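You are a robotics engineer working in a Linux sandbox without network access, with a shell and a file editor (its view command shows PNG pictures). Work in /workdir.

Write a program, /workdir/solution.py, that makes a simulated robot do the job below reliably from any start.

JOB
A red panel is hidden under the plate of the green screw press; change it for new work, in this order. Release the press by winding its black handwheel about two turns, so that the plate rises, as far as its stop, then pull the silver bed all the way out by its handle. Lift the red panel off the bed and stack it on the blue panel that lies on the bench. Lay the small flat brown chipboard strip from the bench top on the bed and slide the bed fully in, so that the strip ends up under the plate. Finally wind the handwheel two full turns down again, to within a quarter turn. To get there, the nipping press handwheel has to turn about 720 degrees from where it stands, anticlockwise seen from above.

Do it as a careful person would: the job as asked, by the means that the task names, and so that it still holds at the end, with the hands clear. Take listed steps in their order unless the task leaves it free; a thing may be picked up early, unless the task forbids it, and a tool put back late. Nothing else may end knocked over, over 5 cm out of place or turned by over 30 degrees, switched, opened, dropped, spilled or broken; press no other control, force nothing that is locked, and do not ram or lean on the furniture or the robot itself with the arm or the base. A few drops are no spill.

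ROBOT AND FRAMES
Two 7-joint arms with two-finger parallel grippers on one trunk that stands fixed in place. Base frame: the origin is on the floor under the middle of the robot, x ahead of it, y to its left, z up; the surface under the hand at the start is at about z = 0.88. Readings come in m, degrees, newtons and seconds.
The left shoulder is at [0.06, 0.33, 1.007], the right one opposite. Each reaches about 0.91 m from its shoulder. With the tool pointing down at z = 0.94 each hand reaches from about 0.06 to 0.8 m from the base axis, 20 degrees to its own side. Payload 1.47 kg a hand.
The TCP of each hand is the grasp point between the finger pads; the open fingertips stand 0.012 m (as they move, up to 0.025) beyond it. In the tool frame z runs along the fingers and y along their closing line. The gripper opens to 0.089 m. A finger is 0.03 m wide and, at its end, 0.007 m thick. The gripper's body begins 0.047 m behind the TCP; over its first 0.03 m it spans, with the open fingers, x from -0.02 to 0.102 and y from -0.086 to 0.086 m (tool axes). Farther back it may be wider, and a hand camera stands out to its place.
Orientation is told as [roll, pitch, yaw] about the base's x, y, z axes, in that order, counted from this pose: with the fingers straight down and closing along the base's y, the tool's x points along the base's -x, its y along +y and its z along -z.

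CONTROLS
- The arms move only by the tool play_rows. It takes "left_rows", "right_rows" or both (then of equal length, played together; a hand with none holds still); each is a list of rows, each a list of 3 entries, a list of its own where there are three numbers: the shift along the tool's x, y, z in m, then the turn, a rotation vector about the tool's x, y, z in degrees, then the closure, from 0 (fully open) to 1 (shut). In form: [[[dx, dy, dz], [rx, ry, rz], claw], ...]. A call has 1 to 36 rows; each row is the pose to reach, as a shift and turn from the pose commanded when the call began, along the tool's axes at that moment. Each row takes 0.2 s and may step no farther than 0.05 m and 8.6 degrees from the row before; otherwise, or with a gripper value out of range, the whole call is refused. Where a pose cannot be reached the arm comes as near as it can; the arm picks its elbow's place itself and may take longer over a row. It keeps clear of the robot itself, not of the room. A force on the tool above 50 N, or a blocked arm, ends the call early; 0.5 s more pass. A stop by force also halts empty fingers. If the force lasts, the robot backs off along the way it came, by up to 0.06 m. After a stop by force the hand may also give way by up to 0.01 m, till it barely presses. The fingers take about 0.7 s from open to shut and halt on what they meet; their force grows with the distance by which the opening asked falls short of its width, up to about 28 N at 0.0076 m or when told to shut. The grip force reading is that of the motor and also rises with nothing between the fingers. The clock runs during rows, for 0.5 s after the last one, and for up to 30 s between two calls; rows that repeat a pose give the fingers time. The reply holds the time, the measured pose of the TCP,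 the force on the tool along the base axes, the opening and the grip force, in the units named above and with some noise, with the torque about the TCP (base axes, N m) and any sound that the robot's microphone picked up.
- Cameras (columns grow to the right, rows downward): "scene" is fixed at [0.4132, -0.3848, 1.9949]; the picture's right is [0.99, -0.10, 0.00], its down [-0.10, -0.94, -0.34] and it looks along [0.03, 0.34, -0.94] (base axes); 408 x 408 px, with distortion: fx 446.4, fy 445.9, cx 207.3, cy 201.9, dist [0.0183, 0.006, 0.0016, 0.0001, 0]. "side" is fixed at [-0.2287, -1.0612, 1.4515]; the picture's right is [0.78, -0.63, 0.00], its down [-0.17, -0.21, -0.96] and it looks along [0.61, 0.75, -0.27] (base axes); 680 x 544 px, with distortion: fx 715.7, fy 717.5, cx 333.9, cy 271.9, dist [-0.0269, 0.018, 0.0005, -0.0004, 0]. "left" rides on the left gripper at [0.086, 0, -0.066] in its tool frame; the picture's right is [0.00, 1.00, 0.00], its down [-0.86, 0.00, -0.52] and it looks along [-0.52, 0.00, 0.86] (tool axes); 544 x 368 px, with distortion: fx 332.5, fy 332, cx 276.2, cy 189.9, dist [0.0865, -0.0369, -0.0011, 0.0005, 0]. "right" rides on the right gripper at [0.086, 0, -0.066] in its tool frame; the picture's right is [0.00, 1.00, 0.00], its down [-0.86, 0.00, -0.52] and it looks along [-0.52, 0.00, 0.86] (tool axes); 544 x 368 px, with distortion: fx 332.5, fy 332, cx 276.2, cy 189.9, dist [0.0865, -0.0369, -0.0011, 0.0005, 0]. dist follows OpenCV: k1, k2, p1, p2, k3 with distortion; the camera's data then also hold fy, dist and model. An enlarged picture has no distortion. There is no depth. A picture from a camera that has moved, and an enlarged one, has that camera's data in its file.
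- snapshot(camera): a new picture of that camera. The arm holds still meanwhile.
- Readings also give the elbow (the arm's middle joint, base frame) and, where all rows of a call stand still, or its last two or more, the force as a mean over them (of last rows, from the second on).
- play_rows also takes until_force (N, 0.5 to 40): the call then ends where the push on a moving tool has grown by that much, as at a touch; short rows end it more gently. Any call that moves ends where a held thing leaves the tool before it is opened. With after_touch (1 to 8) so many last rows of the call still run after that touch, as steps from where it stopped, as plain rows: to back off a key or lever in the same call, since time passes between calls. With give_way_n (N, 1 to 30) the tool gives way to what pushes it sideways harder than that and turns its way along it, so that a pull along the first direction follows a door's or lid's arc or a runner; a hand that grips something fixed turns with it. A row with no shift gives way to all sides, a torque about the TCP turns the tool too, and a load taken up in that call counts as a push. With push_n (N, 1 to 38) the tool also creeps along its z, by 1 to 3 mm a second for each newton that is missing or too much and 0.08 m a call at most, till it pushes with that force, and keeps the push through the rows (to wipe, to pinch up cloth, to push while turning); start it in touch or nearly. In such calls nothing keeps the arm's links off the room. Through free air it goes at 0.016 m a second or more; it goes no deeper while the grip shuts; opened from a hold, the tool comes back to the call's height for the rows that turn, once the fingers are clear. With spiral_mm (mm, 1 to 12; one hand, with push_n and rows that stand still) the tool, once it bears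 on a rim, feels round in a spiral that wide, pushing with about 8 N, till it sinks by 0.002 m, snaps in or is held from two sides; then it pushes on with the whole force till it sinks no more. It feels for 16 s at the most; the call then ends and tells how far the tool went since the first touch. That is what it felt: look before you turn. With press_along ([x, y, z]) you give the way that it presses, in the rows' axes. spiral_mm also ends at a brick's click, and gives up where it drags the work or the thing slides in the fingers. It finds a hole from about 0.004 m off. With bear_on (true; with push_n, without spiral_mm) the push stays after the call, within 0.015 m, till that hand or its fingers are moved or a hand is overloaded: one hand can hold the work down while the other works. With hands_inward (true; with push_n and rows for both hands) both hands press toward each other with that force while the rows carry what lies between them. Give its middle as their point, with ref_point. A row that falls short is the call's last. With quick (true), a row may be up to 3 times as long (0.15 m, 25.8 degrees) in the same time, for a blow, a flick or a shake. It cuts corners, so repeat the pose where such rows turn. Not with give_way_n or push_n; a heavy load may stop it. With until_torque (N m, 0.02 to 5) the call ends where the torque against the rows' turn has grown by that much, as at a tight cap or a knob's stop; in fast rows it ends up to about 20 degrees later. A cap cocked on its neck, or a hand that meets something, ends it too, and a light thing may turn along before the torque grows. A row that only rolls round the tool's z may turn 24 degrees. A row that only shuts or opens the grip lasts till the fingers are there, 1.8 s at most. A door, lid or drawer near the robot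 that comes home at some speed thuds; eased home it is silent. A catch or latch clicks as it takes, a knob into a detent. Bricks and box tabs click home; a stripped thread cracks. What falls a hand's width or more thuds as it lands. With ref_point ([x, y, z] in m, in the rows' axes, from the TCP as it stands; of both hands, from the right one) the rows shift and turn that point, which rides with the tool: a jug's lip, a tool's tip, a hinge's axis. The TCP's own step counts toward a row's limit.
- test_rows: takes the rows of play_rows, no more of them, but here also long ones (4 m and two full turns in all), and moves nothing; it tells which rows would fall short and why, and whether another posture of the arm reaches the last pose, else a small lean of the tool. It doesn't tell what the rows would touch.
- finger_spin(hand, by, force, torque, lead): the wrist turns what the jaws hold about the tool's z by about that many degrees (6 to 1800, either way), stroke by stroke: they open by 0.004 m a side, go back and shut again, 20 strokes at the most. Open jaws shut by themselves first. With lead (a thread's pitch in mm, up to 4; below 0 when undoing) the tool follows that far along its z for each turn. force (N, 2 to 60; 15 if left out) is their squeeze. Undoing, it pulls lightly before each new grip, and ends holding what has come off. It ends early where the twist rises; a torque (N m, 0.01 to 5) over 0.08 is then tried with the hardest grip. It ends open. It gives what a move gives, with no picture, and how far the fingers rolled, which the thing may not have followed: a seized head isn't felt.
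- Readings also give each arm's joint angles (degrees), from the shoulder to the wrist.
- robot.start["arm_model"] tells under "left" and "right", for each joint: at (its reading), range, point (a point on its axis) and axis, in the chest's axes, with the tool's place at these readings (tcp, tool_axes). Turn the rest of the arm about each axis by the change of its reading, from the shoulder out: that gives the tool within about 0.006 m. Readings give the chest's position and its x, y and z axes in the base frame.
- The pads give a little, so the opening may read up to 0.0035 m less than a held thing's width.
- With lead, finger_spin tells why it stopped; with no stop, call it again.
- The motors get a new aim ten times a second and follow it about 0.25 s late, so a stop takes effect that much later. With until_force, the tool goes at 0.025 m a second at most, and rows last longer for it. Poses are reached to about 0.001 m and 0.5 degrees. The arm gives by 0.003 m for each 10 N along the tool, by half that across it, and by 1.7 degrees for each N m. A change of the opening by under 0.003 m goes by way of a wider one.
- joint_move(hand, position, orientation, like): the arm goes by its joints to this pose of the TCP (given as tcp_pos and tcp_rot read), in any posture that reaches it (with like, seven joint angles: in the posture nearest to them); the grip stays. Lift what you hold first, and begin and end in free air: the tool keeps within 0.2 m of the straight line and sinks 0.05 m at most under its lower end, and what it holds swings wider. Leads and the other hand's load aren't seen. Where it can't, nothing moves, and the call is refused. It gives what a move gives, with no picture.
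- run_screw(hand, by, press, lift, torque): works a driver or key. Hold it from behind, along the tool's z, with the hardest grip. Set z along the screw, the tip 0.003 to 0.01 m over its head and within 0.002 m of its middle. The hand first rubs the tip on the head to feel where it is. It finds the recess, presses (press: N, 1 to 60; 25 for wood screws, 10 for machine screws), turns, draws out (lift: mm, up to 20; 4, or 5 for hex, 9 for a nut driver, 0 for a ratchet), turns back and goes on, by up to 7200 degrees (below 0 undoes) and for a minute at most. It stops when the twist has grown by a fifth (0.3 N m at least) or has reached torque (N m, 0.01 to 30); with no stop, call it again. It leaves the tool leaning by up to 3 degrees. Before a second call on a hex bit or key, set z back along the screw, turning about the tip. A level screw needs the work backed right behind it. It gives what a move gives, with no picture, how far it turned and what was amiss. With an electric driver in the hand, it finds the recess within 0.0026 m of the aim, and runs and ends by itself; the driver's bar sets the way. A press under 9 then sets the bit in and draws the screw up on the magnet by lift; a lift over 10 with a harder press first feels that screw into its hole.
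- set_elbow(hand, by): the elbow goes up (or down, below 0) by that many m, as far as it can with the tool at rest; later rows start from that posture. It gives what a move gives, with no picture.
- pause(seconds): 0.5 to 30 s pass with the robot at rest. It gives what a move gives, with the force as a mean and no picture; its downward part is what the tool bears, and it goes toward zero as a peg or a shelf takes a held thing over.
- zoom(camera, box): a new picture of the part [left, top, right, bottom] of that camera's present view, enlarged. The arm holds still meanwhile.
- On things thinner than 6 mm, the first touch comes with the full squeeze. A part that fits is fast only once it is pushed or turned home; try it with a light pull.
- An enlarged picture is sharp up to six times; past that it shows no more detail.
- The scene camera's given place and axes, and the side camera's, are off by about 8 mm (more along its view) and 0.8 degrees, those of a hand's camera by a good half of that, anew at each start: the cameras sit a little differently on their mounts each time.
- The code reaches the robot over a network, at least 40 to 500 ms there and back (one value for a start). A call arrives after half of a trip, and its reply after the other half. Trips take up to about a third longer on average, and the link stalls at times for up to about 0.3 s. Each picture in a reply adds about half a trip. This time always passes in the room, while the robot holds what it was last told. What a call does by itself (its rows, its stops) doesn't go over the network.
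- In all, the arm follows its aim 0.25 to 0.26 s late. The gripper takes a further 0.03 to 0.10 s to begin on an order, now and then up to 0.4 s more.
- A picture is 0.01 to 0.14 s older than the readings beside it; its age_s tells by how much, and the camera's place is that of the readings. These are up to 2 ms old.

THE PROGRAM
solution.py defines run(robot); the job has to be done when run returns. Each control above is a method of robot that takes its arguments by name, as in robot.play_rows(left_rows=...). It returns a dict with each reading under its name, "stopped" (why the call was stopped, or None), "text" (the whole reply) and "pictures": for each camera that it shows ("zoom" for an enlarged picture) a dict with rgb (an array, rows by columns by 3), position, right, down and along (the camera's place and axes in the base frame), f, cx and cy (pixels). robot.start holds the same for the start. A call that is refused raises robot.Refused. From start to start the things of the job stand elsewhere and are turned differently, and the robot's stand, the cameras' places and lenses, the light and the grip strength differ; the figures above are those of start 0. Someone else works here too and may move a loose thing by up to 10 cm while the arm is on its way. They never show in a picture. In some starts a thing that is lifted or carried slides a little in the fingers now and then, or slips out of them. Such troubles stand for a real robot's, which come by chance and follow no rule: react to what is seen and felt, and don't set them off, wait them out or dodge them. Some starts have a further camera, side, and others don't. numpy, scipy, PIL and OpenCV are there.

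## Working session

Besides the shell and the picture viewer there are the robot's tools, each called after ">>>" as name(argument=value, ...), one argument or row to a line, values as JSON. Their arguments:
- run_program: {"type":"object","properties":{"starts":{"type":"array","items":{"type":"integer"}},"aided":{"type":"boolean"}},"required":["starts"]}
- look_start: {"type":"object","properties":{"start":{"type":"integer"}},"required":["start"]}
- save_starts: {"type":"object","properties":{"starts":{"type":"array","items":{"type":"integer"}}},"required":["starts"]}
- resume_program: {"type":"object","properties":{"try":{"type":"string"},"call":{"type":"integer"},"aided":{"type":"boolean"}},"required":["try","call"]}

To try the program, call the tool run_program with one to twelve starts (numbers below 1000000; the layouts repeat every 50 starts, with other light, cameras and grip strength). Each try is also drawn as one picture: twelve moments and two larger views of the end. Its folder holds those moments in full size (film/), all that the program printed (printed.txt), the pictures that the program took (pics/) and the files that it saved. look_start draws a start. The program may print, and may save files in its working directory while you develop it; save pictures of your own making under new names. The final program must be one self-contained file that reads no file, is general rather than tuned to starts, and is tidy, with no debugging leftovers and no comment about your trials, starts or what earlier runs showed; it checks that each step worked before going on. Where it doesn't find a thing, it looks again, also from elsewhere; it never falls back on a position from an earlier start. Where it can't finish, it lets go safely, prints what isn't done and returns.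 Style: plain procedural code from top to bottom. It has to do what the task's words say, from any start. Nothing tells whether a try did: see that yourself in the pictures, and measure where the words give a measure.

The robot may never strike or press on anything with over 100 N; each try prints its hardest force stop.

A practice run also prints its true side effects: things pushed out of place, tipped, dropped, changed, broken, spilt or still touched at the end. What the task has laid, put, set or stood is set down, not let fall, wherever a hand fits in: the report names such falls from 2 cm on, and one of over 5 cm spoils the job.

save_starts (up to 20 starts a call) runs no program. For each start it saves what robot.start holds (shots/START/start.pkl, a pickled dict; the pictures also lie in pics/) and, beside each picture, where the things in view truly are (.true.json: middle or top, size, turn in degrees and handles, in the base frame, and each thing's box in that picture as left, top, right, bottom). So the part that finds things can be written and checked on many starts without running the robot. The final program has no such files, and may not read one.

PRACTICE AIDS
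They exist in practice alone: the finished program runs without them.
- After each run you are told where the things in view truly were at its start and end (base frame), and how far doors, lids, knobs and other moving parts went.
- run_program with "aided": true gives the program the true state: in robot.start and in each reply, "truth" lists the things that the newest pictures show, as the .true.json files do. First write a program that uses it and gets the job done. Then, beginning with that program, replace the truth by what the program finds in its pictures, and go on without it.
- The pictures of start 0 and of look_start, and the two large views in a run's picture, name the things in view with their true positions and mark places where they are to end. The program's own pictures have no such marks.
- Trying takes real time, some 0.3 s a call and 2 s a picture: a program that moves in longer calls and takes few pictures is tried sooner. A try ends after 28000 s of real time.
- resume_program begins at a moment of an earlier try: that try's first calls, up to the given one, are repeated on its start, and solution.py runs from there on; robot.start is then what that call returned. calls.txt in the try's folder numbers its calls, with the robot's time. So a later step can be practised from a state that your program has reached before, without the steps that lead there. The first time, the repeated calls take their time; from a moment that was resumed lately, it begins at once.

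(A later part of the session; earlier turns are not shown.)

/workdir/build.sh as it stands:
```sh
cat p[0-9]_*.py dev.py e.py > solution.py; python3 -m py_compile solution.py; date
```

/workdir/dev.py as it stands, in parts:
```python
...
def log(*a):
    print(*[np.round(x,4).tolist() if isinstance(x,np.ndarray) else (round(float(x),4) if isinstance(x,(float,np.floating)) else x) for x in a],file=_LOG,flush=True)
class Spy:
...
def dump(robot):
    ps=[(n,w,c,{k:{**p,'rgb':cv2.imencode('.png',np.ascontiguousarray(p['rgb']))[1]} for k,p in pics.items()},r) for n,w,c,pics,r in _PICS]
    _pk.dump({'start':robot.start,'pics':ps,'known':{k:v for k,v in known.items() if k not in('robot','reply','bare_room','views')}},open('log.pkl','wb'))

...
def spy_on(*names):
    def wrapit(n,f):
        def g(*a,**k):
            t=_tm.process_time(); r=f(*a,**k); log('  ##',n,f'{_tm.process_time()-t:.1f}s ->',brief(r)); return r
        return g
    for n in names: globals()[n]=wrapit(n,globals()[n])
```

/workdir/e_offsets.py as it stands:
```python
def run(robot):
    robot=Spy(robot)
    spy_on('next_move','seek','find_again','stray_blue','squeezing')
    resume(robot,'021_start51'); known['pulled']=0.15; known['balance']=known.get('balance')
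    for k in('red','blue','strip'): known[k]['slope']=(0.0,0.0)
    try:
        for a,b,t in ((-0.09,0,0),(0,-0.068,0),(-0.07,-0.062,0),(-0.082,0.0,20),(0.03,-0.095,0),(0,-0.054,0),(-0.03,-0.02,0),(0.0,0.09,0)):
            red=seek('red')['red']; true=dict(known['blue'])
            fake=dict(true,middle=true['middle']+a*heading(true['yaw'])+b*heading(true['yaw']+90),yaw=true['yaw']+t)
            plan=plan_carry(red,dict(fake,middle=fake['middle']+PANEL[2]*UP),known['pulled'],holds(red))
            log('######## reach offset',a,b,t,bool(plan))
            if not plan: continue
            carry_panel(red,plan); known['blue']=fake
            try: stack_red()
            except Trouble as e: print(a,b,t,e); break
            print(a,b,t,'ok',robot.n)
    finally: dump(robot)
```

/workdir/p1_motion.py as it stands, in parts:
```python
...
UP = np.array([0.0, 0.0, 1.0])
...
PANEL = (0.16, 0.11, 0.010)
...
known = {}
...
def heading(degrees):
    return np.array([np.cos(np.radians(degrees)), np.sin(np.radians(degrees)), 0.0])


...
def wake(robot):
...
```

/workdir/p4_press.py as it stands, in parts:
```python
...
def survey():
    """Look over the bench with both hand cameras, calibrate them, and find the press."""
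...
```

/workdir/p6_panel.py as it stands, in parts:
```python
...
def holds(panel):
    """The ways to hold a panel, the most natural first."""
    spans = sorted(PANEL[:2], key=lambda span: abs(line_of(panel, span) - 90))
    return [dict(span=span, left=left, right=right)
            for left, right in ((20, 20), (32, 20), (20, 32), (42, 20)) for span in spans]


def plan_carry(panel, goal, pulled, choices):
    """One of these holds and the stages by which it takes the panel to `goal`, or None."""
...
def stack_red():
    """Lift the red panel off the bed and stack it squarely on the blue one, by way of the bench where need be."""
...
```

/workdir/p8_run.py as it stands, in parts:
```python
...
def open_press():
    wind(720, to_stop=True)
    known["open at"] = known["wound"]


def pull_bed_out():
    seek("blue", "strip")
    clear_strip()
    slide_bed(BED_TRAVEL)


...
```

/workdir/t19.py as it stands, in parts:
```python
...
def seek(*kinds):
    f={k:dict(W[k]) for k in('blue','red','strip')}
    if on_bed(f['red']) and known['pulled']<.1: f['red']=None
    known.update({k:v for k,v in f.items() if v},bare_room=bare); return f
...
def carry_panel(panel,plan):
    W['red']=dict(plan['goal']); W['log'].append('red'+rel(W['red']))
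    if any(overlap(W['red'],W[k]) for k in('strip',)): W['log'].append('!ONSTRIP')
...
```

```bash
cd /workdir && cat p5_room.py p6_panel.py
```

```text
# ---------------------------------------------------------------- room for the hands

def fingertip(width):
    """How far the fingertips stand beyond the TCP at this opening."""
    return np.sqrt(0.055 ** 2 - (width / 2 - 0.009) ** 2) - 0.030


def hand_points(pose, width):
    """Points all over the outside of a hand: fingers, knuckles, body, wrist and camera."""
    half = width / 2
    slices = [(0, 0.015, half + 0.007, fingertip(width)), (0, 0.016, half + 0.012, 0.005),
              (0, 0.018, half + 0.024, -0.015), (0, 0.02, half + 0.04, -0.035), (0, 0.02, half + 0.04, -0.07),
              (-0.01, 0.05, 0.05, -0.11), (0, 0.04, 0.04, -0.16), (0, 0.04, 0.04, -0.21), (0, 0.045, 0.045, -0.26),
              (0.084, 0.02, 0.02, -0.047), (0.084, 0.02, 0.02, -0.09)]
    points = [[x + i * half_x, j * half_y, z] for x, half_x, half_y, z in slices for i in (-1, 0, 1) for j in (-1, 0, 1)]
    return pose[0] + np.array(points) @ pose[1].T


def edge_points(thing):
    """Points round the lower edge of a flat thing."""
    points = outline(thing["size"], 0.01)[0]
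    return thing["middle"] + np.c_[points, np.full(len(points), -thing["size"][2])] @ about(UP, thing["yaw"]).T


def beyond(points, thing):
    """How far each point lies outside the thing's outline, seen from above; below 0 inside it."""
    local = ((points - thing["middle"]) @ about(UP, thing["yaw"]))[..., :2]
    return (np.abs(local) - np.array(thing["size"][:2]) / 2).max(-1)


def press_room(points, pulled):
    """The least distance of these points from the press, with its bed `pulled` out, and from what stands beside it."""
    along, across, height = press_axes(points)
    blocks = [(BED_FRONT - pulled, BED_HALF_WIDTH, BED_HEIGHT),
              (HANDLE_BAR - pulled - 0.006, HANDLE_HALF_WIDTH + 0.006, BED_HEIGHT + 0.006),
              (BED_FRONT, np.inf, BASE_HEIGHT), (-PLATE_HALF[0], np.inf, PLATE_HEIGHT), (-0.04, np.inf, np.inf)]
    gaps = [[front - along, np.abs(across) - half_width, height - top] for front, half_width, top in blocks]
    gaps.append([HANDLE_BAR - 0.006 - along, np.abs(across - NEIGHBOUR_ACROSS) - HANDLE_HALF_WIDTH - 0.006,
                 height - BED_HEIGHT - 0.006])
    gaps.append([NEIGHBOUR_CORNER[0] - along, NEIGHBOUR_CORNER[1] - across, 0 * height])
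    gaps.append([np.hypot(along, across) - WHEEL_RADIUS - 0.012, WHEEL_HEIGHT - 0.01 - height, 0 * height])
    return np.linalg.norm(np.maximum(gaps, 0), axis=1).min()


def at_ease(poses):
    """Whether the arms reach these poses with bent elbows and wrists, clear of each other."""
    limbs = []
    for hand, pose in poses.items():
        joints = solve_arm(hand, pose)
        if joints is None or joints[3] < 48 or joints[5] < 18 or abs(joints[6]) > 135:
            return False
        points = arm_frames(hand, joints)[2][[1, 3, 5, 6]]
        limbs.append(np.linspace(points[:-1], points[1:], 6).reshape(-1, 3))
    return len(limbs) == 1 or np.linalg.norm(limbs[0][:, None] - limbs[1], axis=-1).min() > 0.15


def carry_stages(start, goal, turn, pulled, low, hands_at):
    """The way of a carried thing, as (middle, degrees turned), from just over `start` to just over `goal`.

    It comes straight away from the press, is turned where there is room, and goes straight in again. It keeps `low`
    over the bench and rises only to cross the bed. `hands_at` gives the points of the hands at a stage.
    """
    def at_height(middle, height):
        return np.r_[middle[:2], known["bench"] + height + start["size"][2]]

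    high = BED_HEIGHT + 0.013
    legs = []
    for thing in (start, goal):
        leg = []
        for back in np.arange(0, 0.2, 0.015):
            leg.append(at_height(thing["middle"] - back * heading(known["press"][2]), high if on_bed(thing) else low))
            if press_axes(leg[-1])[0] < -0.25 and (on_bed(thing) or press_room(
                    edge_points(dict(thing, middle=leg[-1])), pulled) > 0.012):
                break
        legs.append(leg)
    count = int(max(np.linalg.norm(legs[0][-1] - legs[1][-1]) / 0.015, abs(turn) / 3)) + 3
    places, turns = np.linspace(legs[0][-1], legs[1][-1], count), np.linspace(0, turn, count)
    blocked = []
    for place, turned in zip(places, turns):
        middle = at_height(place, low)
        body = edge_points(dict(start, middle=middle, yaw=start["yaw"] + turned))
        blocked.append(press_room(np.vstack([body, hands_at(middle, turned)]), pulled) < 0.012)
    heights = np.where(np.convolve(blocked, np.ones(3), "same") > 0, high, low + 0.008)
    return ([(middle, 0.0) for middle in legs[0]] + list(zip(map(at_height, places, heights), turns))
            + [(middle, turn) for middle in legs[1][::-1]])


def free_places(size, others):
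    """Places on the bare front of the bench for a thing of this size, clear of the press and of `others`."""
    for along in np.arange(-0.44, -0.26, 0.025):
        for across in np.arange(-0.5, 0.51, 0.025):
            middle = on_press(along, across, size[2])
            if known["bare_room"](middle)[0] > size[1] / 2 + 0.012 and all(
                    beyond(middle, known[kind]) > size[1] / 2 + 0.03 for kind in others if kind in known):
                yield middle

# ---------------------------------------------------------------- the red panel, carried between two hands

EDGE_OPENING = 0.03
EDGE_CLEAR, EDGE_SQUEEZE = 0.006, -0.012


def edge_poses(middle, line, hold, gap, slope=(0.0, 0.0)):
    """Both hands at opposite edges of a panel, each `gap` outside it with the pad of its outer finger.

    `middle` is that of the panel's top face, `line` the heading from the right hand to the left one, and
    `hold` tells the panel's span along that line and how far each hand leans outward.
    """
    poses = {}
    for hand in HANDS:
        outward, camera_side = SIDE[hand] * heading(line), heading(line - 90)
        sin, cos = np.sin(np.radians(hold[hand])), np.cos(np.radians(hold[hand]))
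        along = -sin * outward - cos * UP
        height = 0.002 + 0.007 * sin - PANEL[2] + hold["span"] / 2 * outward[:2] @ slope
        contact = middle + (hold["span"] / 2 + gap) * outward + height * UP
        position = contact - EDGE_OPENING / 2 * (cos * outward - sin * UP) - fingertip(EDGE_OPENING) * along
        poses[hand] = position, np.column_stack([camera_side, np.cross(along, camera_side), along])
    return poses


def line_of(panel, span):
    return (panel["yaw"] + (0 if span == PANEL[0] else 90)) % 180


def edge_hands(middle, line, hold, gap):
    return np.vstack([hand_points(pose, EDGE_OPENING) for pose in edge_poses(middle, line, hold, gap).values()])


def can_hold(panel, hold, pulled):
    """Whether both hands can come down to this panel's edges."""
    line = line_of(panel, hold["span"])
    points = np.vstack([edge_hands(panel["middle"] + rise * UP, line, hold, EDGE_CLEAR) for rise in (0.005, 0.045)])
    return (25 < line < 155 and press_room(points, pulled) > 0.005
            and at_ease(edge_poses(panel["middle"], line, hold, 0)))


def holds(panel):
    """The ways to hold a panel, the most natural first."""
    spans = sorted(PANEL[:2], key=lambda span: abs(line_of(panel, span) - 90))
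    return [dict(span=span, left=left, right=right)
            for left, right in ((20, 20), (32, 20), (20, 32), (42, 20)) for span in spans]


def plan_carry(panel, goal, pulled, choices):
    """One of these holds and the stages by which it takes the panel to `goal`, or None."""
    for hold in choices:
        if can_hold(panel, hold, pulled) and can_hold(goal, hold, pulled):
            line = line_of(panel, hold["span"])

            def hands_at(middle, turned):
                return edge_hands(middle, line + turned, hold, 0)

            low = PANEL[2] + 0.005 + PANEL[0] / 2 * np.hypot(*panel["slope"])
            stages = carry_stages(panel, goal, line_of(goal, hold["span"]) - line, pulled, low, hands_at)
            if press_room(np.vstack([hands_at(*stage) for stage in stages]), pulled) > 0.005 and all(
                    at_ease(edge_poses(middle, line + turned, hold, 0)) for middle, turned in stages[5::6]):
                return dict(hold=hold, stages=stages, goal=goal)
    return None


def plan_parking(panel, goal, pulled, final_hold):
    """A carry to a free place on the bench, from which `final_hold` takes the panel to `goal` with the bed `pulled`."""
    first_holds = [hold for hold in holds(panel) if can_hold(panel, hold, known["pulled"])]
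    places = [dict(panel, middle=middle, yaw=yaw) for middle in free_places(PANEL, ("blue", "strip"))
              for yaw in (45, 55, 70, 90, 110, 125, 135)]
    places.sort(key=lambda place: abs(place["middle"][1]) + 0.3 * np.linalg.norm(place["middle"] - goal["middle"])
                + abs(line_of(place, final_hold["span"]) - 90) / 1000)

    def suits(place):
        points = edge_points(place)
        return (abs(line_of(place, final_hold["span"]) - 90) < 50 and known["bare_room"](points).min() > 0.012
                and press_room(points, known["pulled"]) > 0.02
                and all(beyond(points, known[kind]).min() > 0.025 for kind in ("blue", "strip") if kind in known)
                and can_hold(place, final_hold, pulled)
                and any(can_hold(place, hold, known["pulled"]) for hold in first_holds))

    for place in islice(filter(suits, places if first_holds else []), 10):
        plan = plan_carry(panel, place, known["pulled"], first_holds)
        if plan and plan_carry(place, goal, pulled, [final_hold]):
            return plan
    return None


def is_stacked(red, blue, within):
    return not on_bed(red) and np.linalg.norm((red["middle"] - blue["middle"])[:2]) < within


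def next_move(red, blue):
    """What brings the red panel nearer to lying squarely on the blue one: a plan for a carry, or a place for the bed.

    Where the hands cannot lay it squarely they lay it askew; None where that cannot be bettered.
    """
    stacked = is_stacked(red, blue, 0.012)
    for askew in (0,) if stacked else (0, 15, -15, 30, -30, 45, -45):
        goal = dict(blue, middle=blue["middle"] + PANEL[2] * UP, yaw=blue["yaw"] + askew)
        options = [(pulled, hold) for pulled in (known["pulled"], 0.09, 0.05, 0.025, 0.012, 0.0)
                   if pulled <= known["pulled"] for hold in holds(goal) if can_hold(goal, hold, pulled)]
        for pulled, hold in options:
            plan = plan_carry(red, goal, pulled, [hold])
            if plan and pulled == known["pulled"]:
                return plan
            if plan and not on_bed(red):
                return max(pulled - 0.006, 0.0)
        for pulled, hold in [] if stacked else options[:4]:
            plan = plan_parking(red, goal, pulled, hold)
            if plan:
                return plan
    if not stacked:
        raise Trouble("the hands find no way to bring the red panel onto the blue one")
    return None


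def squeezing(line):
    return min(SIDE[hand] * force(hand) @ heading(line) for hand in HANDS)


def both(*stages):
    return {hand: [poses[hand] for poses in stages] for hand in HANDS}


def let_go_of_panel(line):
    """Part the hands along their line and raise them."""
    apart = {hand: shifted(known["aim"][hand], SIDE[hand] * (EDGE_CLEAR - EDGE_SQUEEZE) * heading(line))
             for hand in HANDS}
    play(both(apart), step=0.005)
    travel(both({hand: shifted(apart[hand], 0.045 * UP) for hand in HANDS}), step=0.02)


def resting(red, margin):
    """The red panel with the height and slope at which the blue one, taken `margin` larger, would hold it up."""
    if on_bed(red):
        return red
    spots = plane_grid(red["middle"][:2] - 0.1, red["middle"][:2] + 0.1, 0.0, 0.003)
    spots = spots[beyond(spots, red) < 0]
    support = known["bench"] + PANEL[2] * (beyond(spots, known["blue"]) < margin)
    levers = np.c_[np.ones(len(spots)), (spots - red["middle"])[:, :2]]
    floor, *slope = linprog([1, 0, 0], -levers, -support, bounds=(None, None)).x
    return dict(red, middle=np.r_[red["middle"][:2], floor + PANEL[2]], slope=slope)


def carry_panel(panel, plan):
    """Take the panel between both hands and set it down at the plan's goal, or earlier where it does not hold."""
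    hold = plan["hold"]
    over = edge_poses(panel["middle"] + 0.045 * UP, line_of(panel, hold["span"]), hold, EDGE_CLEAR)
    travel({hand: [(*shifted(over[hand], 0.05 * (UP - heading(known["press"][2]))), EDGE_OPENING), over[hand]]
            for hand in HANDS}, step=0.03, turn=6)
    settle()
    views = [look(hand) for hand in HANDS]
    panel = best_fit([find_again("red", views, resting(panel, margin)) for margin in (0.0, -0.008, 0.008)])
    plan = panel and plan_carry(panel, plan["goal"], known["pulled"], [hold])
    if not plan:
        return
    line = line_of(panel, hold["span"])
    beside = edge_poses(panel["middle"], line, hold, EDGE_CLEAR, panel["slope"])
    if play(both({hand: shifted(beside[hand], 0.012 * UP) for hand in HANDS}), step=0.005, until_force=6):
        travel(both(over))
        return
    squeezed = edge_poses(panel["middle"], line, hold, EDGE_SQUEEZE, panel["slope"])
    for hand in HANDS:
        if play({hand: [shifted(beside[hand], -0.004 * UP)]}, step=0.002, until_force=3):
            rise = max(known["aim"][hand][0][2] + 0.003 - beside[hand][0][2], -0.001) * UP
            beside[hand], squeezed[hand] = shifted(beside[hand], rise), shifted(squeezed[hand], rise)
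    play(both(beside, squeezed, squeezed, squeezed), step=0.003)
    held = squeezing(line) > 6
    stages = plan["stages"]
    for part in (stages[:1], stages[1:]):
        if held:
            ended = play(both(*[edge_poses(middle, line + turned, hold, EDGE_SQUEEZE) for middle, turned in part]),
                         step=0.018 if len(part) > 1 else 0.005, turn=3.5)
            held = not ended and squeezing(line + part[-1][1]) > 5
    camera_side = known["aim"]["left"][1][:, 0]
    line = np.degrees(np.arctan2(camera_side[1], camera_side[0])) + 90
    if squeezing(line) > 3:
        sag = np.mean([known["aim"][hand][0] - measured(hand)[0] for hand in HANDS], 0) * [1, 1, 0]
        play(both({hand: shifted(known["aim"][hand], sag) for hand in HANDS}))
        lowest = edge_poses(np.r_[0, 0, known["bench"] + PANEL[2] - 0.004], line, hold, 0)["left"][0][2]
        down = (lowest - known["aim"]["left"][0][2]) * UP
        play(both({hand: shifted(known["aim"][hand], down) for hand in HANDS}), step=0.002, until_force=5)
    let_go_of_panel(line)


def stray_blue():
    """The share of the blue panel that is seen outside the place where it is thought to lie."""
    cell = 0.004
    grid = plane_grid((0.12, -0.7), (0.78, 0.7), known["bench"] + PANEL[2], cell)
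    blue = mean_of_seen([likeness("blue", view, grid) for view in known["views"]], otherwise=0) > 0.6
    outside = beyond(grid, known["blue"])
    return np.sum(blue & (outside > 0.006) & (outside < 0.12)) * cell ** 2 / (PANEL[0] * PANEL[1])


def uncover_blue(red):
    """A carry that takes the red panel off the blue one, so that this can be seen."""
    for hold in holds(red):
        plan = can_hold(red, hold, known["pulled"]) and plan_parking(red, red, known["pulled"], hold)
        if plan:
            return plan
    raise Trouble("there is no free place for the red panel")


def stack_red():
    """Lift the red panel off the bed and stack it squarely on the blue one, by way of the bench where need be."""
    for attempt in range(10):
        found = seek("red")
        if "blue" not in known or (stray_blue() > 0.04 and not found["blue"]):
            found = seek("red", "blue")
        red, blue = found["red"], known.get("blue")
        if red is None or blue is None:
            raise Trouble("the %s panel is not to be seen" % ("blue" if red else "red"))
        if stray_blue() > 0.04 and not on_bed(red) and beyond(edge_points(red), blue).min() < 0:
            move = uncover_blue(red)
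        elif is_stacked(red, blue, 0.006 + 0.0015 * attempt) and abs(wrap(red["yaw"] - blue["yaw"], 180)) < 5 + attempt:
            return
        else:
            move = next_move(red, blue)
        if move is None:
            return
        if isinstance(move, dict):
            carry_panel(red, move)
        else:
            slide_bed(move)
    raise Trouble("the red panel does not come to lie on the blue one")
```

```bash
cd /workdir && cat p7_strip.py p8_run.py dev.py; cat lg.sh sum.py sub.py
```

```text
# ---------------------------------------------------------------- the chipboard strip

STRIP_CLEAR = 0.007


def strip_pose(middle, grip, turned=0.0):
    """The hand round a strip whose top face has this middle, its fingertips level with the strip's underside.

    Near the press the hand leans back, out of the way of the handwheel.
    """
    yaw = grip["yaw"] + turned
    offset = grip["slide"] * heading(yaw) + (fingertip(grip["span"]) - STRIP[2]) * UP
    near = ramp(press_axes(middle)[0], -0.18, -0.155) * over_bed(middle) * (middle[2] > known["bench"] + BED_HEIGHT)
    lean = about(heading(known["press"][2] + 90), -7 * near)
    return middle + lean @ offset, lean @ tool_axes(yaw)


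def panel_room(points):
    """The least distance of these points from the panels that lie on the bench, taken as a stack."""
    low = points[points[:, 2] < known["bench"] + 2 * PANEL[2] + 0.004]
    panels = [known[kind] for kind in ("blue", "red") if kind in known and not on_bed(known[kind])]
    return min([beyond(low, panel).min(initial=np.inf) for panel in panels], default=np.inf)


def hand_room(pose, width, pulled, strip):
    """The least room that a hand has on its way down to this pose at the strip."""
    points = np.vstack([hand_points(drawn_back(pose, by), width) for by in (0.002, 0.045, 0.09)])
    on_bench = floor_of(strip) < known["bench"] + PANEL[2] / 2
    return min(press_room(points + 0.006 * on_bed(strip) * UP, pulled), panel_room(points) if on_bench else np.inf)


def strip_grips(strip, pulled, margin=0.003, spans=STRIP[1:2], hands=HANDS):
    """The ways to take the strip with the bed `pulled` out, with room for the hand, the most natural first."""
    for hand in sorted(hands, key=lambda hand: -SIDE[hand] * strip["middle"][1]):
        natural = -20 * SIDE[hand]
        for span in spans:
            yaw = natural + wrap(strip["yaw"] + (0 if span == STRIP[1] else 90) - natural, 180)
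            for slide in (0.0, 0.012, -0.012, 0.022, -0.022) if span == STRIP[1] else (0.0,):
                for grip in [dict(hand=hand, span=span, slide=slide, yaw=way) for way in (yaw, wrap(yaw + 180))]:
                    pose = strip_pose(strip["middle"], grip)
                    if (abs(grip["yaw"]) < 160 and hand_room(pose, span + 2 * STRIP_CLEAR, pulled, strip) > margin
                            and at_ease({hand: pose})):
                        yield grip


def strip_grip(strip, pulled, **options):
    return next(strip_grips(strip, pulled, **options), None)


def hover(hand, pose, width):
    """Bring one hand to rest over a pose, with the other one out of its way, and take its picture."""
    other = HANDS[hand == "left"]
    over = drawn_back(pose, 0.09)
    before = shifted(over, 0.04 * UP - 0.05 * heading(known["press"][2]))
    travel({hand: [(*before, width), over], other: [rest_pose(other)] * 2}, step=0.035, turn=7)
    settle()
    return look(hand)


def touch_down(hand, pose):
    """Lower the hand till it touches; how far above the pose that happened."""
    if not play({hand: [shifted(pose, 0.01 * UP)]}, step=0.005, until_force=5):
        play({hand: [shifted(pose, -0.006 * UP)]}, step=0.0015, until_force=3)
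    return known["aim"][hand][0][2] - pose[0][2]


def draw_back(hand, width):
    """Open the hand to this width and draw it back along its fingers."""
    pose = shifted(known["aim"][hand], 0.001 * UP)
    travel({hand: [(*pose, width)] * 3 + [drawn_back(pose, 0.05)]}, step=0.015)


def strip_route(strip, grip, place):
    """The poses that take the held strip to just over `place`; onto the bed it comes crosswise and from the side."""
    goal = dict(strip, middle=place)
    turn, last = 0.0, []
    if on_bed(goal):
        turn = np.copysign(90, grip["yaw"]) + known["press"][2] - grip["yaw"]
    if on_bed(goal) and not on_bed(strip):
        goal["middle"] = on_press(-0.255, np.copysign(0.11, press_axes(strip["middle"])[1]), BED_HEIGHT + STRIP[2])
        last = [(place + 0.013 * UP, turn)]
    stages = carry_stages(strip, goal, turn, known["pulled"], 2 * PANEL[2] + 0.006,
                          lambda middle, turned: hand_points(strip_pose(middle, grip, turned), grip["span"]))
    return [strip_pose(middle, grip, turned) for middle, turned in stages + last]


def carry_strip(strip, grip, place):
    """Pick the strip up and set it down with its middle at `place`; where the hand is held up, it is put back."""
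    hand, span, yaw = grip["hand"], grip["span"], grip["yaw"]
    width = span + 2 * STRIP_CLEAR

    def held():
        return abs(opening(hand) - span) < 0.005

    strip = find_again("strip", [hover(hand, strip_pose(strip["middle"], grip), width)], strip)
    grips = strip_grips(strip, known["pulled"], 0.001, [span], [hand]) if strip else []
    grip = next((grip for grip in grips if abs(grip["yaw"] - yaw) < 30), None)
    if not grip:
        return
    pose = strip_pose(strip["middle"], grip)
    travel({hand: [drawn_back(pose, 0.09), drawn_back(pose, 0.025)]}, step=0.02)
    if touch_down(hand, pose) < 0.0035:
        travel({hand: [(*shifted(known["aim"][hand], 0.001 * UP), width)]})
        set_opening(hand, span - 0.012)
        poses = strip_route(strip, grip, place)
        if held():
            play({hand: poses[:1]}, step=0.007)
        if held() and play({hand: poses[1:]}, step=0.02, turn=5) and held():
            reached = np.argmin([np.linalg.norm(stage[0] - known["aim"][hand][0]) for stage in poses])
            play({hand: poses[reached::-1]}, step=0.02, turn=5)
        if held():
            position, axes = known["aim"][hand]
            floor = known["bench"] + BED_HEIGHT * over_bed(position)
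            touch_down(hand, (np.r_[position[:2], floor + fingertip(span)], axes))
    draw_back(hand, width)


def fingertip_pose(spot, yaw, lean):
    """The shut hand with the lowest part of its fingertips on this spot, leaning back from the press."""
    axes = about(heading(known["press"][2] + 90), -lean) @ tool_axes(yaw)
    points = hand_points((np.zeros(3), axes), 0.0)
    return spot - points[points[:, 2] < points[:, 2].min() + 0.001].mean(0), axes


def draw_out_strip(strip):
    """Slide the strip under a fingertip out of a corner where the fingers cannot get round it."""
    hand = HANDS[int(strip["middle"][1] < 0)]
    spots = [strip["middle"] + along * heading(strip["yaw"]) + across * heading(strip["yaw"] + 90)
             for along in np.linspace(-0.028, 0.028, 9) for across in (-0.008, 0.0, 0.008)]
    ways = [(yaw, 0) for yaw in range(-90, 91, 15)] + [(known["press"][2] - 90 * SIDE[hand], lean) for lean in (20, 35)]
    pose, _ = max([(fingertip_pose(spot, *way), np.linalg.norm(spot - strip["middle"])) for spot in spots for way in ways],
                  key=lambda option: min(hand_room(option[0], 0, known["pulled"], strip), 0.012) - 0.1 * option[1])
    for shift in [length * heading(known["press"][2] + way) for length in (0.04, 0.07, 0.1)
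                  for way in (180, 150, 210, 120, 240, 90, 270)]:
        moved = [dict(strip, middle=strip["middle"] + part * shift) for part in (0.3, 0.6, 1.0)]
        if strip_grip(moved[-1], known["pulled"], margin=0.008) and all(
                panel_room(edge_points(thing)) > 0 and
                hand_room(shifted(pose, thing["middle"] - strip["middle"]), 0, known["pulled"], strip) > 0.003
                for thing in moved):
            seen = find_again("strip", [hover(hand, pose, 0.0)], strip)
            if seen and touch_down(hand, shifted(pose, seen["middle"] - strip["middle"])) < 0.004:
                pressed = shifted(known["aim"][hand], -0.002 * UP)
                play({hand: [pressed, shifted(pressed, shift)]}, step=0.005)
            draw_back(hand, 0.0)
            return
    raise Trouble("the fingers cannot get at the strip")


def laying_hands():
    """The hands that reach the middle of the bed when it is out."""
    place = on_press(-BED_TRAVEL, 0, BED_HEIGHT + STRIP[2])
    return [hand for hand in HANDS
            if at_ease({hand: strip_pose(place, dict(span=STRIP[1], slide=0.0, yaw=-90 * SIDE[hand]))})]


def move_strip_aside(strip):
    """Bring the strip to a free place on the bench, from where a hand can take it to the bed."""
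    grip = strip_grip(strip, known["pulled"], spans=STRIP[1::-1])
    if grip:
        hands = laying_hands()
        for place in sorted(free_places(STRIP, ("blue", "red")),
                            key=lambda place: np.linalg.norm(place - on_press(-0.265, 0.38, 0))):
            if (strip_grip(dict(strip, middle=place), BED_TRAVEL, margin=0.025, hands=hands)
                    and at_ease({grip["hand"]: strip_pose(place, grip)})):
                return carry_strip(strip, grip, place)
    return draw_out_strip(strip)


def clear_strip():
    """See to it that the strip lies where the fingers get round it with the bed out."""
    for _ in range(7):
        strip = seek("strip")["strip"]
        if strip is None:
            raise Trouble("the strip is not to be seen")
        if strip_grip(strip, BED_TRAVEL, margin=0.006):
            return
        move_strip_aside(strip)
    raise Trouble("the strip does not get to a free place")


def lay_strip():
    """Lay the strip on the middle of the bed, where the plate will be over it."""
    for _ in range(8):
        if known["pulled"] < BED_TRAVEL - 0.005:
            slide_bed(BED_TRAVEL)
        place = on_press(-known["pulled"], 0, BED_HEIGHT + STRIP[2])
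        strip = seek("strip")["strip"]
        if strip and on_bed(strip) and np.linalg.norm(strip["middle"] - place) < 0.028:
            return
        grip = strip and strip_grip(strip, known["pulled"], hands=laying_hands())
        if grip:
            carry_strip(strip, grip, place)
        elif strip and (on_bed(strip) or strip_grip(strip, known["pulled"], spans=STRIP[1::-1])):
            move_strip_aside(strip)
        else:
            slide_bed(0.015)
            clear_strip()
    raise Trouble("the strip does not come to lie on the bed")


# ---------------------------------------------------------------- the job

def let_go():
    """Open both hands where they are, draw them back and bring them to rest."""
    settle()
    for hand in HANDS:
        pose, width = known["aim"][hand], min(opening(hand) + 0.02, FULL_OPENING)
        play({hand: [(*pose, width)] * 3 + [drawn_back(pose, 0.06)]}, step=0.005, until_force=15)
    settle()
    rest()


def open_press():
    wind(720, to_stop=True)
    known["open at"] = known["wound"]


def pull_bed_out():
    seek("blue", "strip")
    clear_strip()
    slide_bed(BED_TRAVEL)


def push_bed_in():
    """Slide the bed home, and make sure that the strip has gone under the plate with it."""
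    for _ in range(3):
        slide_bed(0.0)
        strip = seek()["strip"]
        if strip is None or certainty(strip) < 0.6 or np.linalg.norm(strip["middle"] - on_press(-0.1, 0, 0)) > 0.25:
            return
        if on_bed(strip) and press_axes(edge_points(strip))[0].min() > -PLATE_HALF[0]:
            return
        lay_strip()
    raise Trouble("the strip does not go under the plate")


def close_press():
    wind(known["open at"] - 720, to_stop=False)


def run(robot):
    wake(robot)
    steps = [("find the press", survey),
             ("wind the plate up to its stop", open_press),
             ("pull the bed out", pull_bed_out),
             ("stack the red panel on the blue one", stack_red),
             ("lay the strip on the bed", lay_strip),
             ("slide the bed in", push_bed_in),
             ("wind the handwheel two turns down", close_press)]
    setbacks = 0
    while steps and setbacks < 4:
        try:
            steps[0][1]()
            steps.pop(0)
        except (Trouble, robot.Refused) as trouble:
            print("Setback while trying to %s: %s" % (steps[0][0], trouble))
            setbacks += 1
            try:
                let_go()
            except (Trouble, robot.Refused) as trouble:
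                print("The hands could not be drawn back: %s" % trouble)
                break
    print("Not done: " + "; ".join(name for name, _ in steps) if steps else "The job is done.")

# ---- dev hooks
import pickle as _pk, time as _tm
_LOG=open('log.txt','w'); _PICS=[]
def log(*a):
    print(*[np.round(x,4).tolist() if isinstance(x,np.ndarray) else (round(float(x),4) if isinstance(x,(float,np.floating)) else x) for x in a],file=_LOG,flush=True)
class Spy:
    def __init__(s,r): s._r=r; s.Refused=r.Refused; s.start=r.start; s.n=0; s.truth={}; s.seen=[]
    def __getattr__(s,name):
        def f(**kw):
            import traceback
            who='>'.join(x.name for x in traceback.extract_stack()[-5:-1] if x.name not in('play','travel','<module>','run','_run_code','_run_module_as_main','g','run_path','_run_module_code'))
            s.n+=1
            try: r=getattr(s._r,name)(**kw)
            except s.Refused as e: log(s.n,who,name,'REFUSED',e); raise
            o={k:v for k,v in kw.items() if not k.endswith('_rows') and k not in('position','orientation','like')}
            hs=[h for h in HANDS if h+'_rows' in kw or kw.get('hand')==h]
            log(s.n,f"t={r.get('time')}",who,'' if name=='play_rows' else name,o or '',*[f"| {h[0]} n={len(kw.get(h+'_rows',[]))} p={r[h+'_tcp_pos']} F={r.get(h+'_mean force',r[h+'_wrist_force'])} w={r[h+'_gripper_width']} g={r[h+'_grasp_force']} q={[int(x) for x in r[h+'_joint angles']]}".replace(', ',',') for h in hs if h+'_tcp_pos' in r])
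            for l in r['text'].split('\n'):
                if not l.startswith(('left_','right_','time','chest','stops so far','picture')) and 'joints allow' not in l and name not in('snapshot','zoom'): log('    >',l[:220])
            if name in('snapshot','zoom'):
                _PICS.append((s.n,who,kw["camera"],r["pictures"],{"truth":r.get("truth",[]),"w":{h:opening(h) for h in HANDS}}))
                for t in r.get("truth",[]):
                    key=("strip" if "offcut" in t["name"] else "panel%.2f"%t["centre"][2]) if ("offcut" in t["name"] or "panel" in t["name"]) and "centre" in t and t["centre"][0]<.67 else None
                    if key and (t["centre"],t.get("yaw")) not in s.seen: s.seen.append((t["centre"],t.get("yaw"))); log("    TRUE",t["name"][:16],t["centre"],t.get("yaw"),t.get("tilt",""))
                    if "handwheel" in t["name"] and "wheel" in who: log("    true wheel",t["now"],"known before",known.get("wound"))
            for t in r.get('truth',[]): s.truth.setdefault(t['name'],[]).append(t)
            s.last=r
            return r
        return f
def dump(robot):
    ps=[(n,w,c,{k:{**p,'rgb':cv2.imencode('.png',np.ascontiguousarray(p['rgb']))[1]} for k,p in pics.items()},r) for n,w,c,pics,r in _PICS]
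    _pk.dump({'start':robot.start,'pics':ps,'known':{k:v for k,v in known.items() if k not in('robot','reply','bare_room','views')}},open('log.pkl','wb'))

def resume(robot,run):
    old=_pk.load(open(f'/workdir/runs/{run}/log.pkl','rb'))['known']
    robot.start=robot.pause(seconds=0.5); robot.start['arm_model']=old['arm_model']
    wake(robot); known.update({k:v for k,v in old.items() if k not in('aim','width')})
def brief(x):
    if isinstance(x,dict): return '{'+' '.join(f'{k}={brief(v)}' for k,v in x.items() if k not in('size','stages'))+'}'
    if isinstance(x,(list,tuple)): return '('+','.join(brief(v) for v in x)+')'
    if isinstance(x,np.ndarray): return str(np.round(x,4).tolist()).replace(' ','') if x.size<5 else 'arr'
    if isinstance(x,(float,np.floating)): return f'{x:.3f}'
    return str(x)
def spy_on(*names):
    def wrapit(n,f):
        def g(*a,**k):
            t=_tm.process_time(); r=f(*a,**k); log('  ##',n,f'{_tm.process_time()-t:.1f}s ->',brief(r)); return r
        return g
    for n in names: globals()[n]=wrapit(n,globals()[n])
# short story of a run: lg.sh run
grep -E "TRUE|## (seek|next_move|find_again|stray|touch)|held thing|its limit|reach|REFUSED|blocked" runs/$1/log.txt | grep -v "panels drawer" | sed -E 's/ +## //; s/ +TRUE /  T /; s/paper-faced lid /P/; s/chipboard offcut/S/; s/middle=//g; s/ clear=/ c/g; s/ share=/ s/g; s/\.([0-9]{3})[0-9]/.\1/g; s/yaw=(-?[0-9]+)\.[0-9]+/\1/g' | cut -c1-170
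# anomalies of a batch: sum.py 020
import sys,glob,re,collections
for f in sorted(glob.glob(f'/workdir/runs/{sys.argv[1]}_*/log.txt')):
    L=open(f).read().split('\n'); c=collections.Counter(); who=''
    for l in L:
        m=re.match(r'(\d+) t=(\S+) (\S+)',l)
        if m:
            who=m.group(3)
            for k,n in(('carry_panel>settle','carry'),('hover>look','hover'),('read_bed>look','bedlook'),('read_wheel>look','wheel'),('seek>settle','seek'),('straighten>repose','straighten')):
                if k in who: c[n]+=1
        if 'REFUSED' in l: c['REFUSED']+=1
        if l.startswith('    >'):
            w=who.split('>')[-1]
            if 'held thing' in l: c['left@'+w]+=1
            elif 'leant' in l: c['LEANT@'+w]+=1
            elif 'reach' in l: c['REACH@'+w]+=1
            elif 'blocked' in l: c['BLOCKED@'+w]+=1
            elif 'its limit' in l: c['LIMIT@'+w]+=1
            elif 'thud' in l: c['thud@'+w]+=1
            elif 'by as much as was asked' not in l: c['?'+l[6:40]+'@'+w]+=1
    print(f.split('/')[-2],' '.join(f'{k}:{v}' for k,v in c.items()))
def sub(f,a,b):
    s=open(f).read(); assert s.count(a)==1,(f,a,s.count(a)); open(f,'w').write(s.replace(a,b))
def cut(f,a,b,new):
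    s=open(f).read(); assert s.count(a)==1,(f,a,s.count(a)); i=s.index(a); j=len(s) if b is None else s.index(b,i); open(f,'w').write(s[:i]+new+s[j:])
```

```bash
cd /workdir && cat > e.py <<'EOF'
def run(robot):
    robot=Spy(robot)
    spy_on('next_move','seek','find_again','stray_blue','squeezing')
    wake(robot)
    try:
        survey(); open_press(); pull_bed_out(); stack_red()
        for a,b,t in ((-0.09,0,0),(0,-0.068,0),(-0.07,-0.062,0),(-0.082,0.0,20),(0.03,-0.095,0),(0,-0.054,0),(-0.03,-0.02,0),(0.0,0.09,0)):
            red=seek('red')['red']; true=dict(known['blue'])
            fake=dict(true,middle=true['middle']+a*heading(true['yaw'])+b*heading(true['yaw']+90),yaw=true['yaw']+t)
            plan=plan_carry(red,dict(fake,middle=fake['middle']+PANEL[2]*UP),known['pulled'],holds(red))
            log('######## reach offset',a,b,t,bool(plan))
            if not plan: continue
            carry_panel(red,plan); known['blue']=fake
            try: stack_red()
            except Trouble as e: print(a,b,t,e); break
            print(a,b,t,'ok',robot.n)
    finally: dump(robot)
EOF
cp e.py e_offsets.py; sh build.sh; (nohup python3 t19.py 0 120 > v/mc_new_a.txt 2>&1 &) ; cat t19.py; head -20 v/mc_old.txt
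```

```text
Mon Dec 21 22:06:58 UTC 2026
# Monte Carlo of the planners: t19.py first last
from off import *
import off
from multiprocessing import Pool
G=vars(off)
d,V=load('018_start1'); known.update(d['known']); base=dict(known)
W={}
def overlap(a,b,m=0.0): return beyond(edge_points(a),b).min()<m or beyond(edge_points(b),a).min()<m
def layout(seed):
    r=np.random.default_rng(seed)
    known.clear(); known.update(base); known.update(bench=.88,pulled=0.0,press=np.array([r.choice([.745,.795]),r.choice([-.13,-.08,-.03,.02,.07],p=[.05,.05,.35,.4,.15]),0]))
    for k in('red','blue','strip'): known.pop(k,None)
    dark=dict(middle=on_press(r.uniform(-.185,-.06),.22,.01),yaw=0,size=PANEL)
    clutter=[dark,dict(middle=on_press(-.125,-.44,.03),yaw=0,size=(.12,.07,.03)),dict(middle=on_press(-.065,-.355,.02),yaw=0,size=(.22,.05,.02)),dict(middle=on_press(0,0,.03),yaw=0,size=(.3,.3,.03)),dict(middle=on_press(0,.41,.03),yaw=0,size=(.3,.3,.03))]
    def ok(t,others): return press_axes(edge_points(t))[0].min()>-.5 and not any(overlap(t,o,.004) for o in others)
    while True:
        blue=dict(middle=on_press(r.uniform(-.44,-.235),r.uniform(-.42,.07),.01),yaw=r.uniform(-90,90),size=PANEL,slope=(0,0))
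        strip=dict(middle=on_press(r.uniform(-.46,-.172),r.uniform(.01,.44),.004),yaw=r.uniform(-90,90),size=STRIP)
        if np.hypot(*blue['middle'][:2])>.63 or np.hypot(*strip['middle'][:2])>.645 or strip['middle'][1]<.03 or blue['middle'][1]<-.45: continue
        moved=r.random()
        if moved<.15: blue['middle']=blue['middle']+r.uniform(.04,.1)*heading(r.uniform(0,360))
        elif moved<.3: strip['middle']=strip['middle']+r.uniform(.04,.1)*heading(r.uniform(0,360))
        if ok(blue,clutter+[strip]) and ok(strip,clutter): break
    W.clear(); W.update(blue=blue,strip=strip,red=dict(middle=on_press(0,0,.052),yaw=90,size=PANEL,slope=(0,0)),clutter=clutter,log=[])
def bare(p):
    p=np.atleast_2d(p); things=W['clutter']+[W[k] for k in('blue','red','strip')]+[dict(middle=on_press(-known['pulled'],0,0),yaw=0,size=(.3,.17,0)),dict(middle=on_press(-known['pulled']-.17,0,0),yaw=0,size=(.04,.09,0))]
    return np.maximum(np.min([beyond(p,t) for t in things]+[press_axes(p)[0]+.495,.6-np.abs(p[:,1])],0),0)
def seek(*kinds):
    f={k:dict(W[k]) for k in('blue','red','strip')}
    if on_bed(f['red']) and known['pulled']<.1: f['red']=None
    known.update({k:v for k,v in f.items() if v},bare_room=bare); return f
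def slide_bed(goal):
    for k in('red','strip'):
        if on_bed(W[k]): W[k]=dict(W[k],middle=W[k]['middle']-(goal-known['pulled'])*heading(0))
    known['pulled']=goal; W['log'].append(f'bed{goal:.3f}')
def rel(t): a=press_axes(t['middle']); return f"({a[0]:.2f},{a[1]:.2f},{wrap(t['yaw'],180):.0f})"
def carry_panel(panel,plan):
    W['red']=dict(plan['goal']); W['log'].append('red'+rel(W['red']))
    if any(overlap(W['red'],W[k]) for k in('strip',)): W['log'].append('!ONSTRIP')
def carry_strip(strip,grip,place):
    poses=strip_route(strip,grip,place); h=grip['hand']; q=None; bad=''
    for p in poses[::3]+poses[-1:]:
        q=solve_arm(h,p,q)
        if q is None: bad='!IK'; break
        if abs(q[6])>160: bad='!J7'
    room=min(press_room(hand_points(p,grip['span']),known['pulled']) for p in poses)
    if room<.002: bad+='!ROOM%.3f'%room
    turn=wrap(np.degrees(np.arctan2(poses[-1][1][1,0],poses[-1][1][0,0]))-grip['yaw'])
    W['strip']=dict(strip,middle=place,yaw=strip['yaw']+turn); W['log'].append('strip'+h[0]+rel(W['strip'])+bad)
def play(routes,**o):
    (r,)=routes.values(); W['strip']=dict(W['strip'],middle=W['strip']['middle']+r[1][0]-r[0][0]); W['log'].append('draw'+rel(W['strip']))
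G.update(seek=seek,slide_bed=slide_bed,carry_panel=carry_panel,carry_strip=carry_strip,play=play,stray_blue=lambda:0,hover=lambda*a:0,find_again=lambda k,v,t:t,touch_down=lambda*a:0,draw_back=lambda*a:0)
def one(seed):
    layout(seed); known['aim']={h:rest_pose(h) for h in HANDS}; t0=time.process_time()
    head=f"{seed} {known['press'][:2]} b{rel(W['blue'])} s{rel(W['strip'])}"
    try: pull_bed_out(); stack_red(); lay_strip()
    except Trouble as e: W['log'].append('!TROUBLE '+str(e))
    a=abs(wrap(W['red']['yaw']-W['blue']['yaw'],180))
    if a>5 and not on_bed(W['red']): W['log'].append('!ASKEW%.0f'%a)
    return head+' '+' '.join(W['log'])+f' {time.process_time()-t0:.0f}s'
if __name__=='__main__':
    seeds=range(int(sys.argv[1]),int(sys.argv[2])) if sys.argv[1]!='-' else map(int,sys.argv[2:])
    with Pool(2) as P:
        for s in P.imap(one,seeds): print(s,flush=True)
0 [ 0.795 -0.03 ] b(-0.30,-0.10,21) s(-0.35,0.44,87) bed0.150 red(-0.39,0.13,45) bed0.084 red(-0.30,-0.10,21) bed0.150 stripl(-0.15,0.00,-90) 3s
1 [0.745 0.07 ] b(-0.38,-0.34,85) s(-0.31,0.06,22) stripl(-0.26,0.38,22) bed0.150 red(-0.38,-0.34,85) stripl(-0.15,0.00,-90) 2s
2 [ 0.795 -0.03 ] b(-0.31,-0.14,-63) s(-0.34,0.30,-14) bed0.150 red(-0.41,0.15,-90) bed0.084 red(-0.31,-0.14,-63) bed0.150 stripl(-0.15,0.00,-90) 7s
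3 [ 0.795 -0.03 ] b(-0.38,-0.38,-12) s(-0.32,0.08,42) stripl(-0.31,0.28,42) bed0.150 red(-0.39,-0.20,-45) red(-0.38,-0.38,-12) stripl(-0.15,0.00,-90) 26s
4 [0.795 0.02 ] b(-0.25,-0.18,32) s(-0.32,0.10,35) stripl(-0.26,0.38,35) bed0.150 red(-0.36,0.18,45) red(-0.25,-0.18,32) stripl(-0.15,0.00,-90) 5s
5 [0.795 0.02 ] b(-0.38,-0.39,-21) s(-0.34,0.03,-81) stripl(-0.29,0.38,-81) bed0.150 red(-0.39,-0.20,-45) red(-0.38,-0.39,-21) stripl(-0.15,0.00,-90) 5s
6 [ 0.745 -0.03 ] b(-0.34,0.03,24) s(-0.27,0.15,32) bed0.150 red(-0.36,0.23,45) bed0.044 red(-0.34,0.03,24) bed0.150 stripl(-0.15,0.00,-90) 3s
7 [0.795 0.07 ] b(-0.39,-0.27,67) s(-0.46,0.36,53) bed0.150 red(-0.39,-0.27,67) stripl(-0.15,0.00,-90) 1s
8 [0.795 0.07 ] b(-0.28,0.01,-20) s(-0.33,0.17,-71) bed0.150 red(-0.39,-0.12,-45) bed0.019 red(-0.28,0.01,-20) bed0.150 stripl(-0.15,0.00,-90) 2s
9 [ 0.745 -0.03 ] b(-0.35,-0.18,-78) s(-0.46,0.37,87) bed0.150 red(-0.35,-0.18,-78) stripl(-0.15,0.00,-90) 1s
10 [ 0.795 -0.03 ] b(-0.41,-0.17,-66) s(-0.26,0.37,-13) bed0.150 red(-0.41,-0.17,-66) stripl(-0.15,0.00,-90) 1s
11 [0.745 0.02 ] b(-0.36,-0.17,29) s(-0.38,0.07,52) stripl(-0.26,0.38,52) bed0.150 red(-0.36,0.18,45) red(-0.36,-0.17,29) stripl(-0.15,0.00,-90) 6s
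12 [0.795 0.07 ] b(-0.40,-0.25,-49) s(-0.27,0.06,71) stripl(-0.29,0.38,71) bed0.150 red(-0.40,-0.25,-49) stripl(-0.15,0.00,-90) 3s
13 [0.795 0.07 ] b(-0.39,-0.38,80) s(-0.28,0.01,74) stripl(-0.29,0.38,74) bed0.150 red(-0.39,-0.38,80) stripl(-0.15,0.00,-90) 2s
14 [ 0.745 -0.03 ] b(-0.26,-0.11,9) s(-0.24,0.32,-6) bed0.150 red(-0.39,0.13,45) bed0.044 red(-0.26,-0.11,9) bed0.150 stripl(-0.15,0.00,-90) 3s
15 [0.795 0.02 ] b(-0.39,-0.16,80) s(-0.36,0.40,-6) bed0.150 red(-0.39,-0.16,80) stripl(-0.15,0.00,-90) 1s
16 [ 0.795 -0.03 ] b(-0.37,-0.26,31) s(-0.42,0.10,-55) bed0.150 red(-0.36,0.20,-45) red(-0.37,-0.26,31) stripl(-0.15,0.00,-90) 4s
17 [ 0.795 -0.03 ] b(-0.40,0.11,60) s(-0.45,0.25,20) bed0.150 red(-0.40,0.11,60) stripl(-0.15,0.00,-90) 1s
18 [0.795 0.02 ] b(-0.25,0.02,81) s(-0.45,0.33,31) bed0.150 red(-0.41,-0.15,-90) bed0.019 red(-0.25,0.02,81) bed0.150 stripl(-0.15,0.00,-90) 3s
19 [0.795 0.07 ] b(-0.25,-0.21,-16) s(-0.28,0.32,22) bed0.150 red(-0.39,-0.32,-45) red(-0.25,-0.21,-16) stripl(-0.15,0.00,-90) 3s
```

>>> run_program(
  starts=[51],
  aided=true,
)

```text
start 51: the program ran to its end; ended at 661 s after 313 calls; force stops 0; side effects: none; picture: runs/023_start51/film.png
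truly, at the start (base frame, m): nipping press handwheel middle [0.733, 0.02, 1.146], turned to 719.6 degrees (shut 0.0, open 1080.0); nipping press bed middle [0.707, 0.02, 0.917], slid to 0.0 (shut 0.0, open 0.15); paper-faced lid panel middle [0.745, 0.02, 0.927], turned -90.0 degrees; paper-faced lid panel middle [0.411, -0.272, 0.885], turned -123.0 degrees; chipboard offcut middle [0.471, 0.141, 0.882], turned -169.0 degrees
truly, at the end (base frame, m): nipping press handwheel middle [0.733, 0.02, 1.146], turned to 0.0 degrees (shut 0.0, open 1080.0); nipping press bed middle [0.557, 0.02, 0.917], slid to 0.15 (shut 0.0, open 0.15); paper-faced lid panel middle [0.517, -0.305, 0.89], turned -123.0 degrees; paper-faced lid panel middle [0.417, -0.271, 0.885], turned -123.0 degrees; chipboard offcut middle [0.471, 0.141, 0.882], turned -169.0 degrees; nipping press bed plate top [0.595, 0.02, 0.922], turned -90.0 degrees; foil press switch middle [0.683, 0.385, 1.108], turned to -8.0 degrees (shut -8.0, open 8.0); foil press dial middle [0.678, 0.462, 1.108], turned to -60.0 degrees (shut -60.0, open 60.0); foil press lever middle [0.78, 0.333, 1.26], turned to -0.0 degrees (shut 0.0, open 60.0); sanding block middle [0.62, -0.42, 0.895], turned 0.0 degrees; paste brush middle [0.68, -0.335, 0.888], turned 0.0 degrees; hot foil head middle [0.745, 0.424, 1.008], slid to -0.0 (shut 0.0, open 0.04); paper-faced lid panel middle [0.72, 0.24, 0.885], turned 0.0 degrees; nipping press platen middle [0.745, 0.02, 0.973], slid to 0.0 (shut 0.0, open 0.027); foil press bed middle [0.707, 0.43, 0.917], slid to 0.0 (shut 0.0, open 0.15)
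truly, parts that move: nipping press handwheel turns from 0 (shut) to 1080 (open) degrees: 719.6 at the start, -0 to 719.6 on the way, 0 at the end; nipping press bed slides from 0 (shut) to 150 (open) mm: 0 at the start, 0 to 150 on the way, 150 at the end; foil press switch turns from -8 (shut) to 8 (open) degrees: -8 at the start, -8 to -8 on the way, -8 at the end; foil press dial turns from -60 (shut) to 60 (open) degrees: -60 at the start, -60 to -60 on the way, -60 at the end; foil press lever turns from 0 (shut) to 60 (open) degrees: -0 at the start, -0 to -0 on the way, -0 at the end; hot foil head slides from 0 (shut) to 40 (open) mm: -0 at the start, -0 to -0 on the way, -0 at the end; foil press bed slides from 0 (shut) to 150 (open) mm: 0 at the start, 0 to 0 on the way, 0 at the end; nipping press platen slides from 0 (shut) to 27 (open) mm: 18 at the start, 0 to 18 on the way, 0 at the end
-0.09 0 0 ok 152
0 -0.068 0 ok 192
-0.07 -0.062 0 ok 232
-0.082 0.0 20 ok 272
0.03 -0.095 0 the hands find no way to bring the red panel onto the blue one
```

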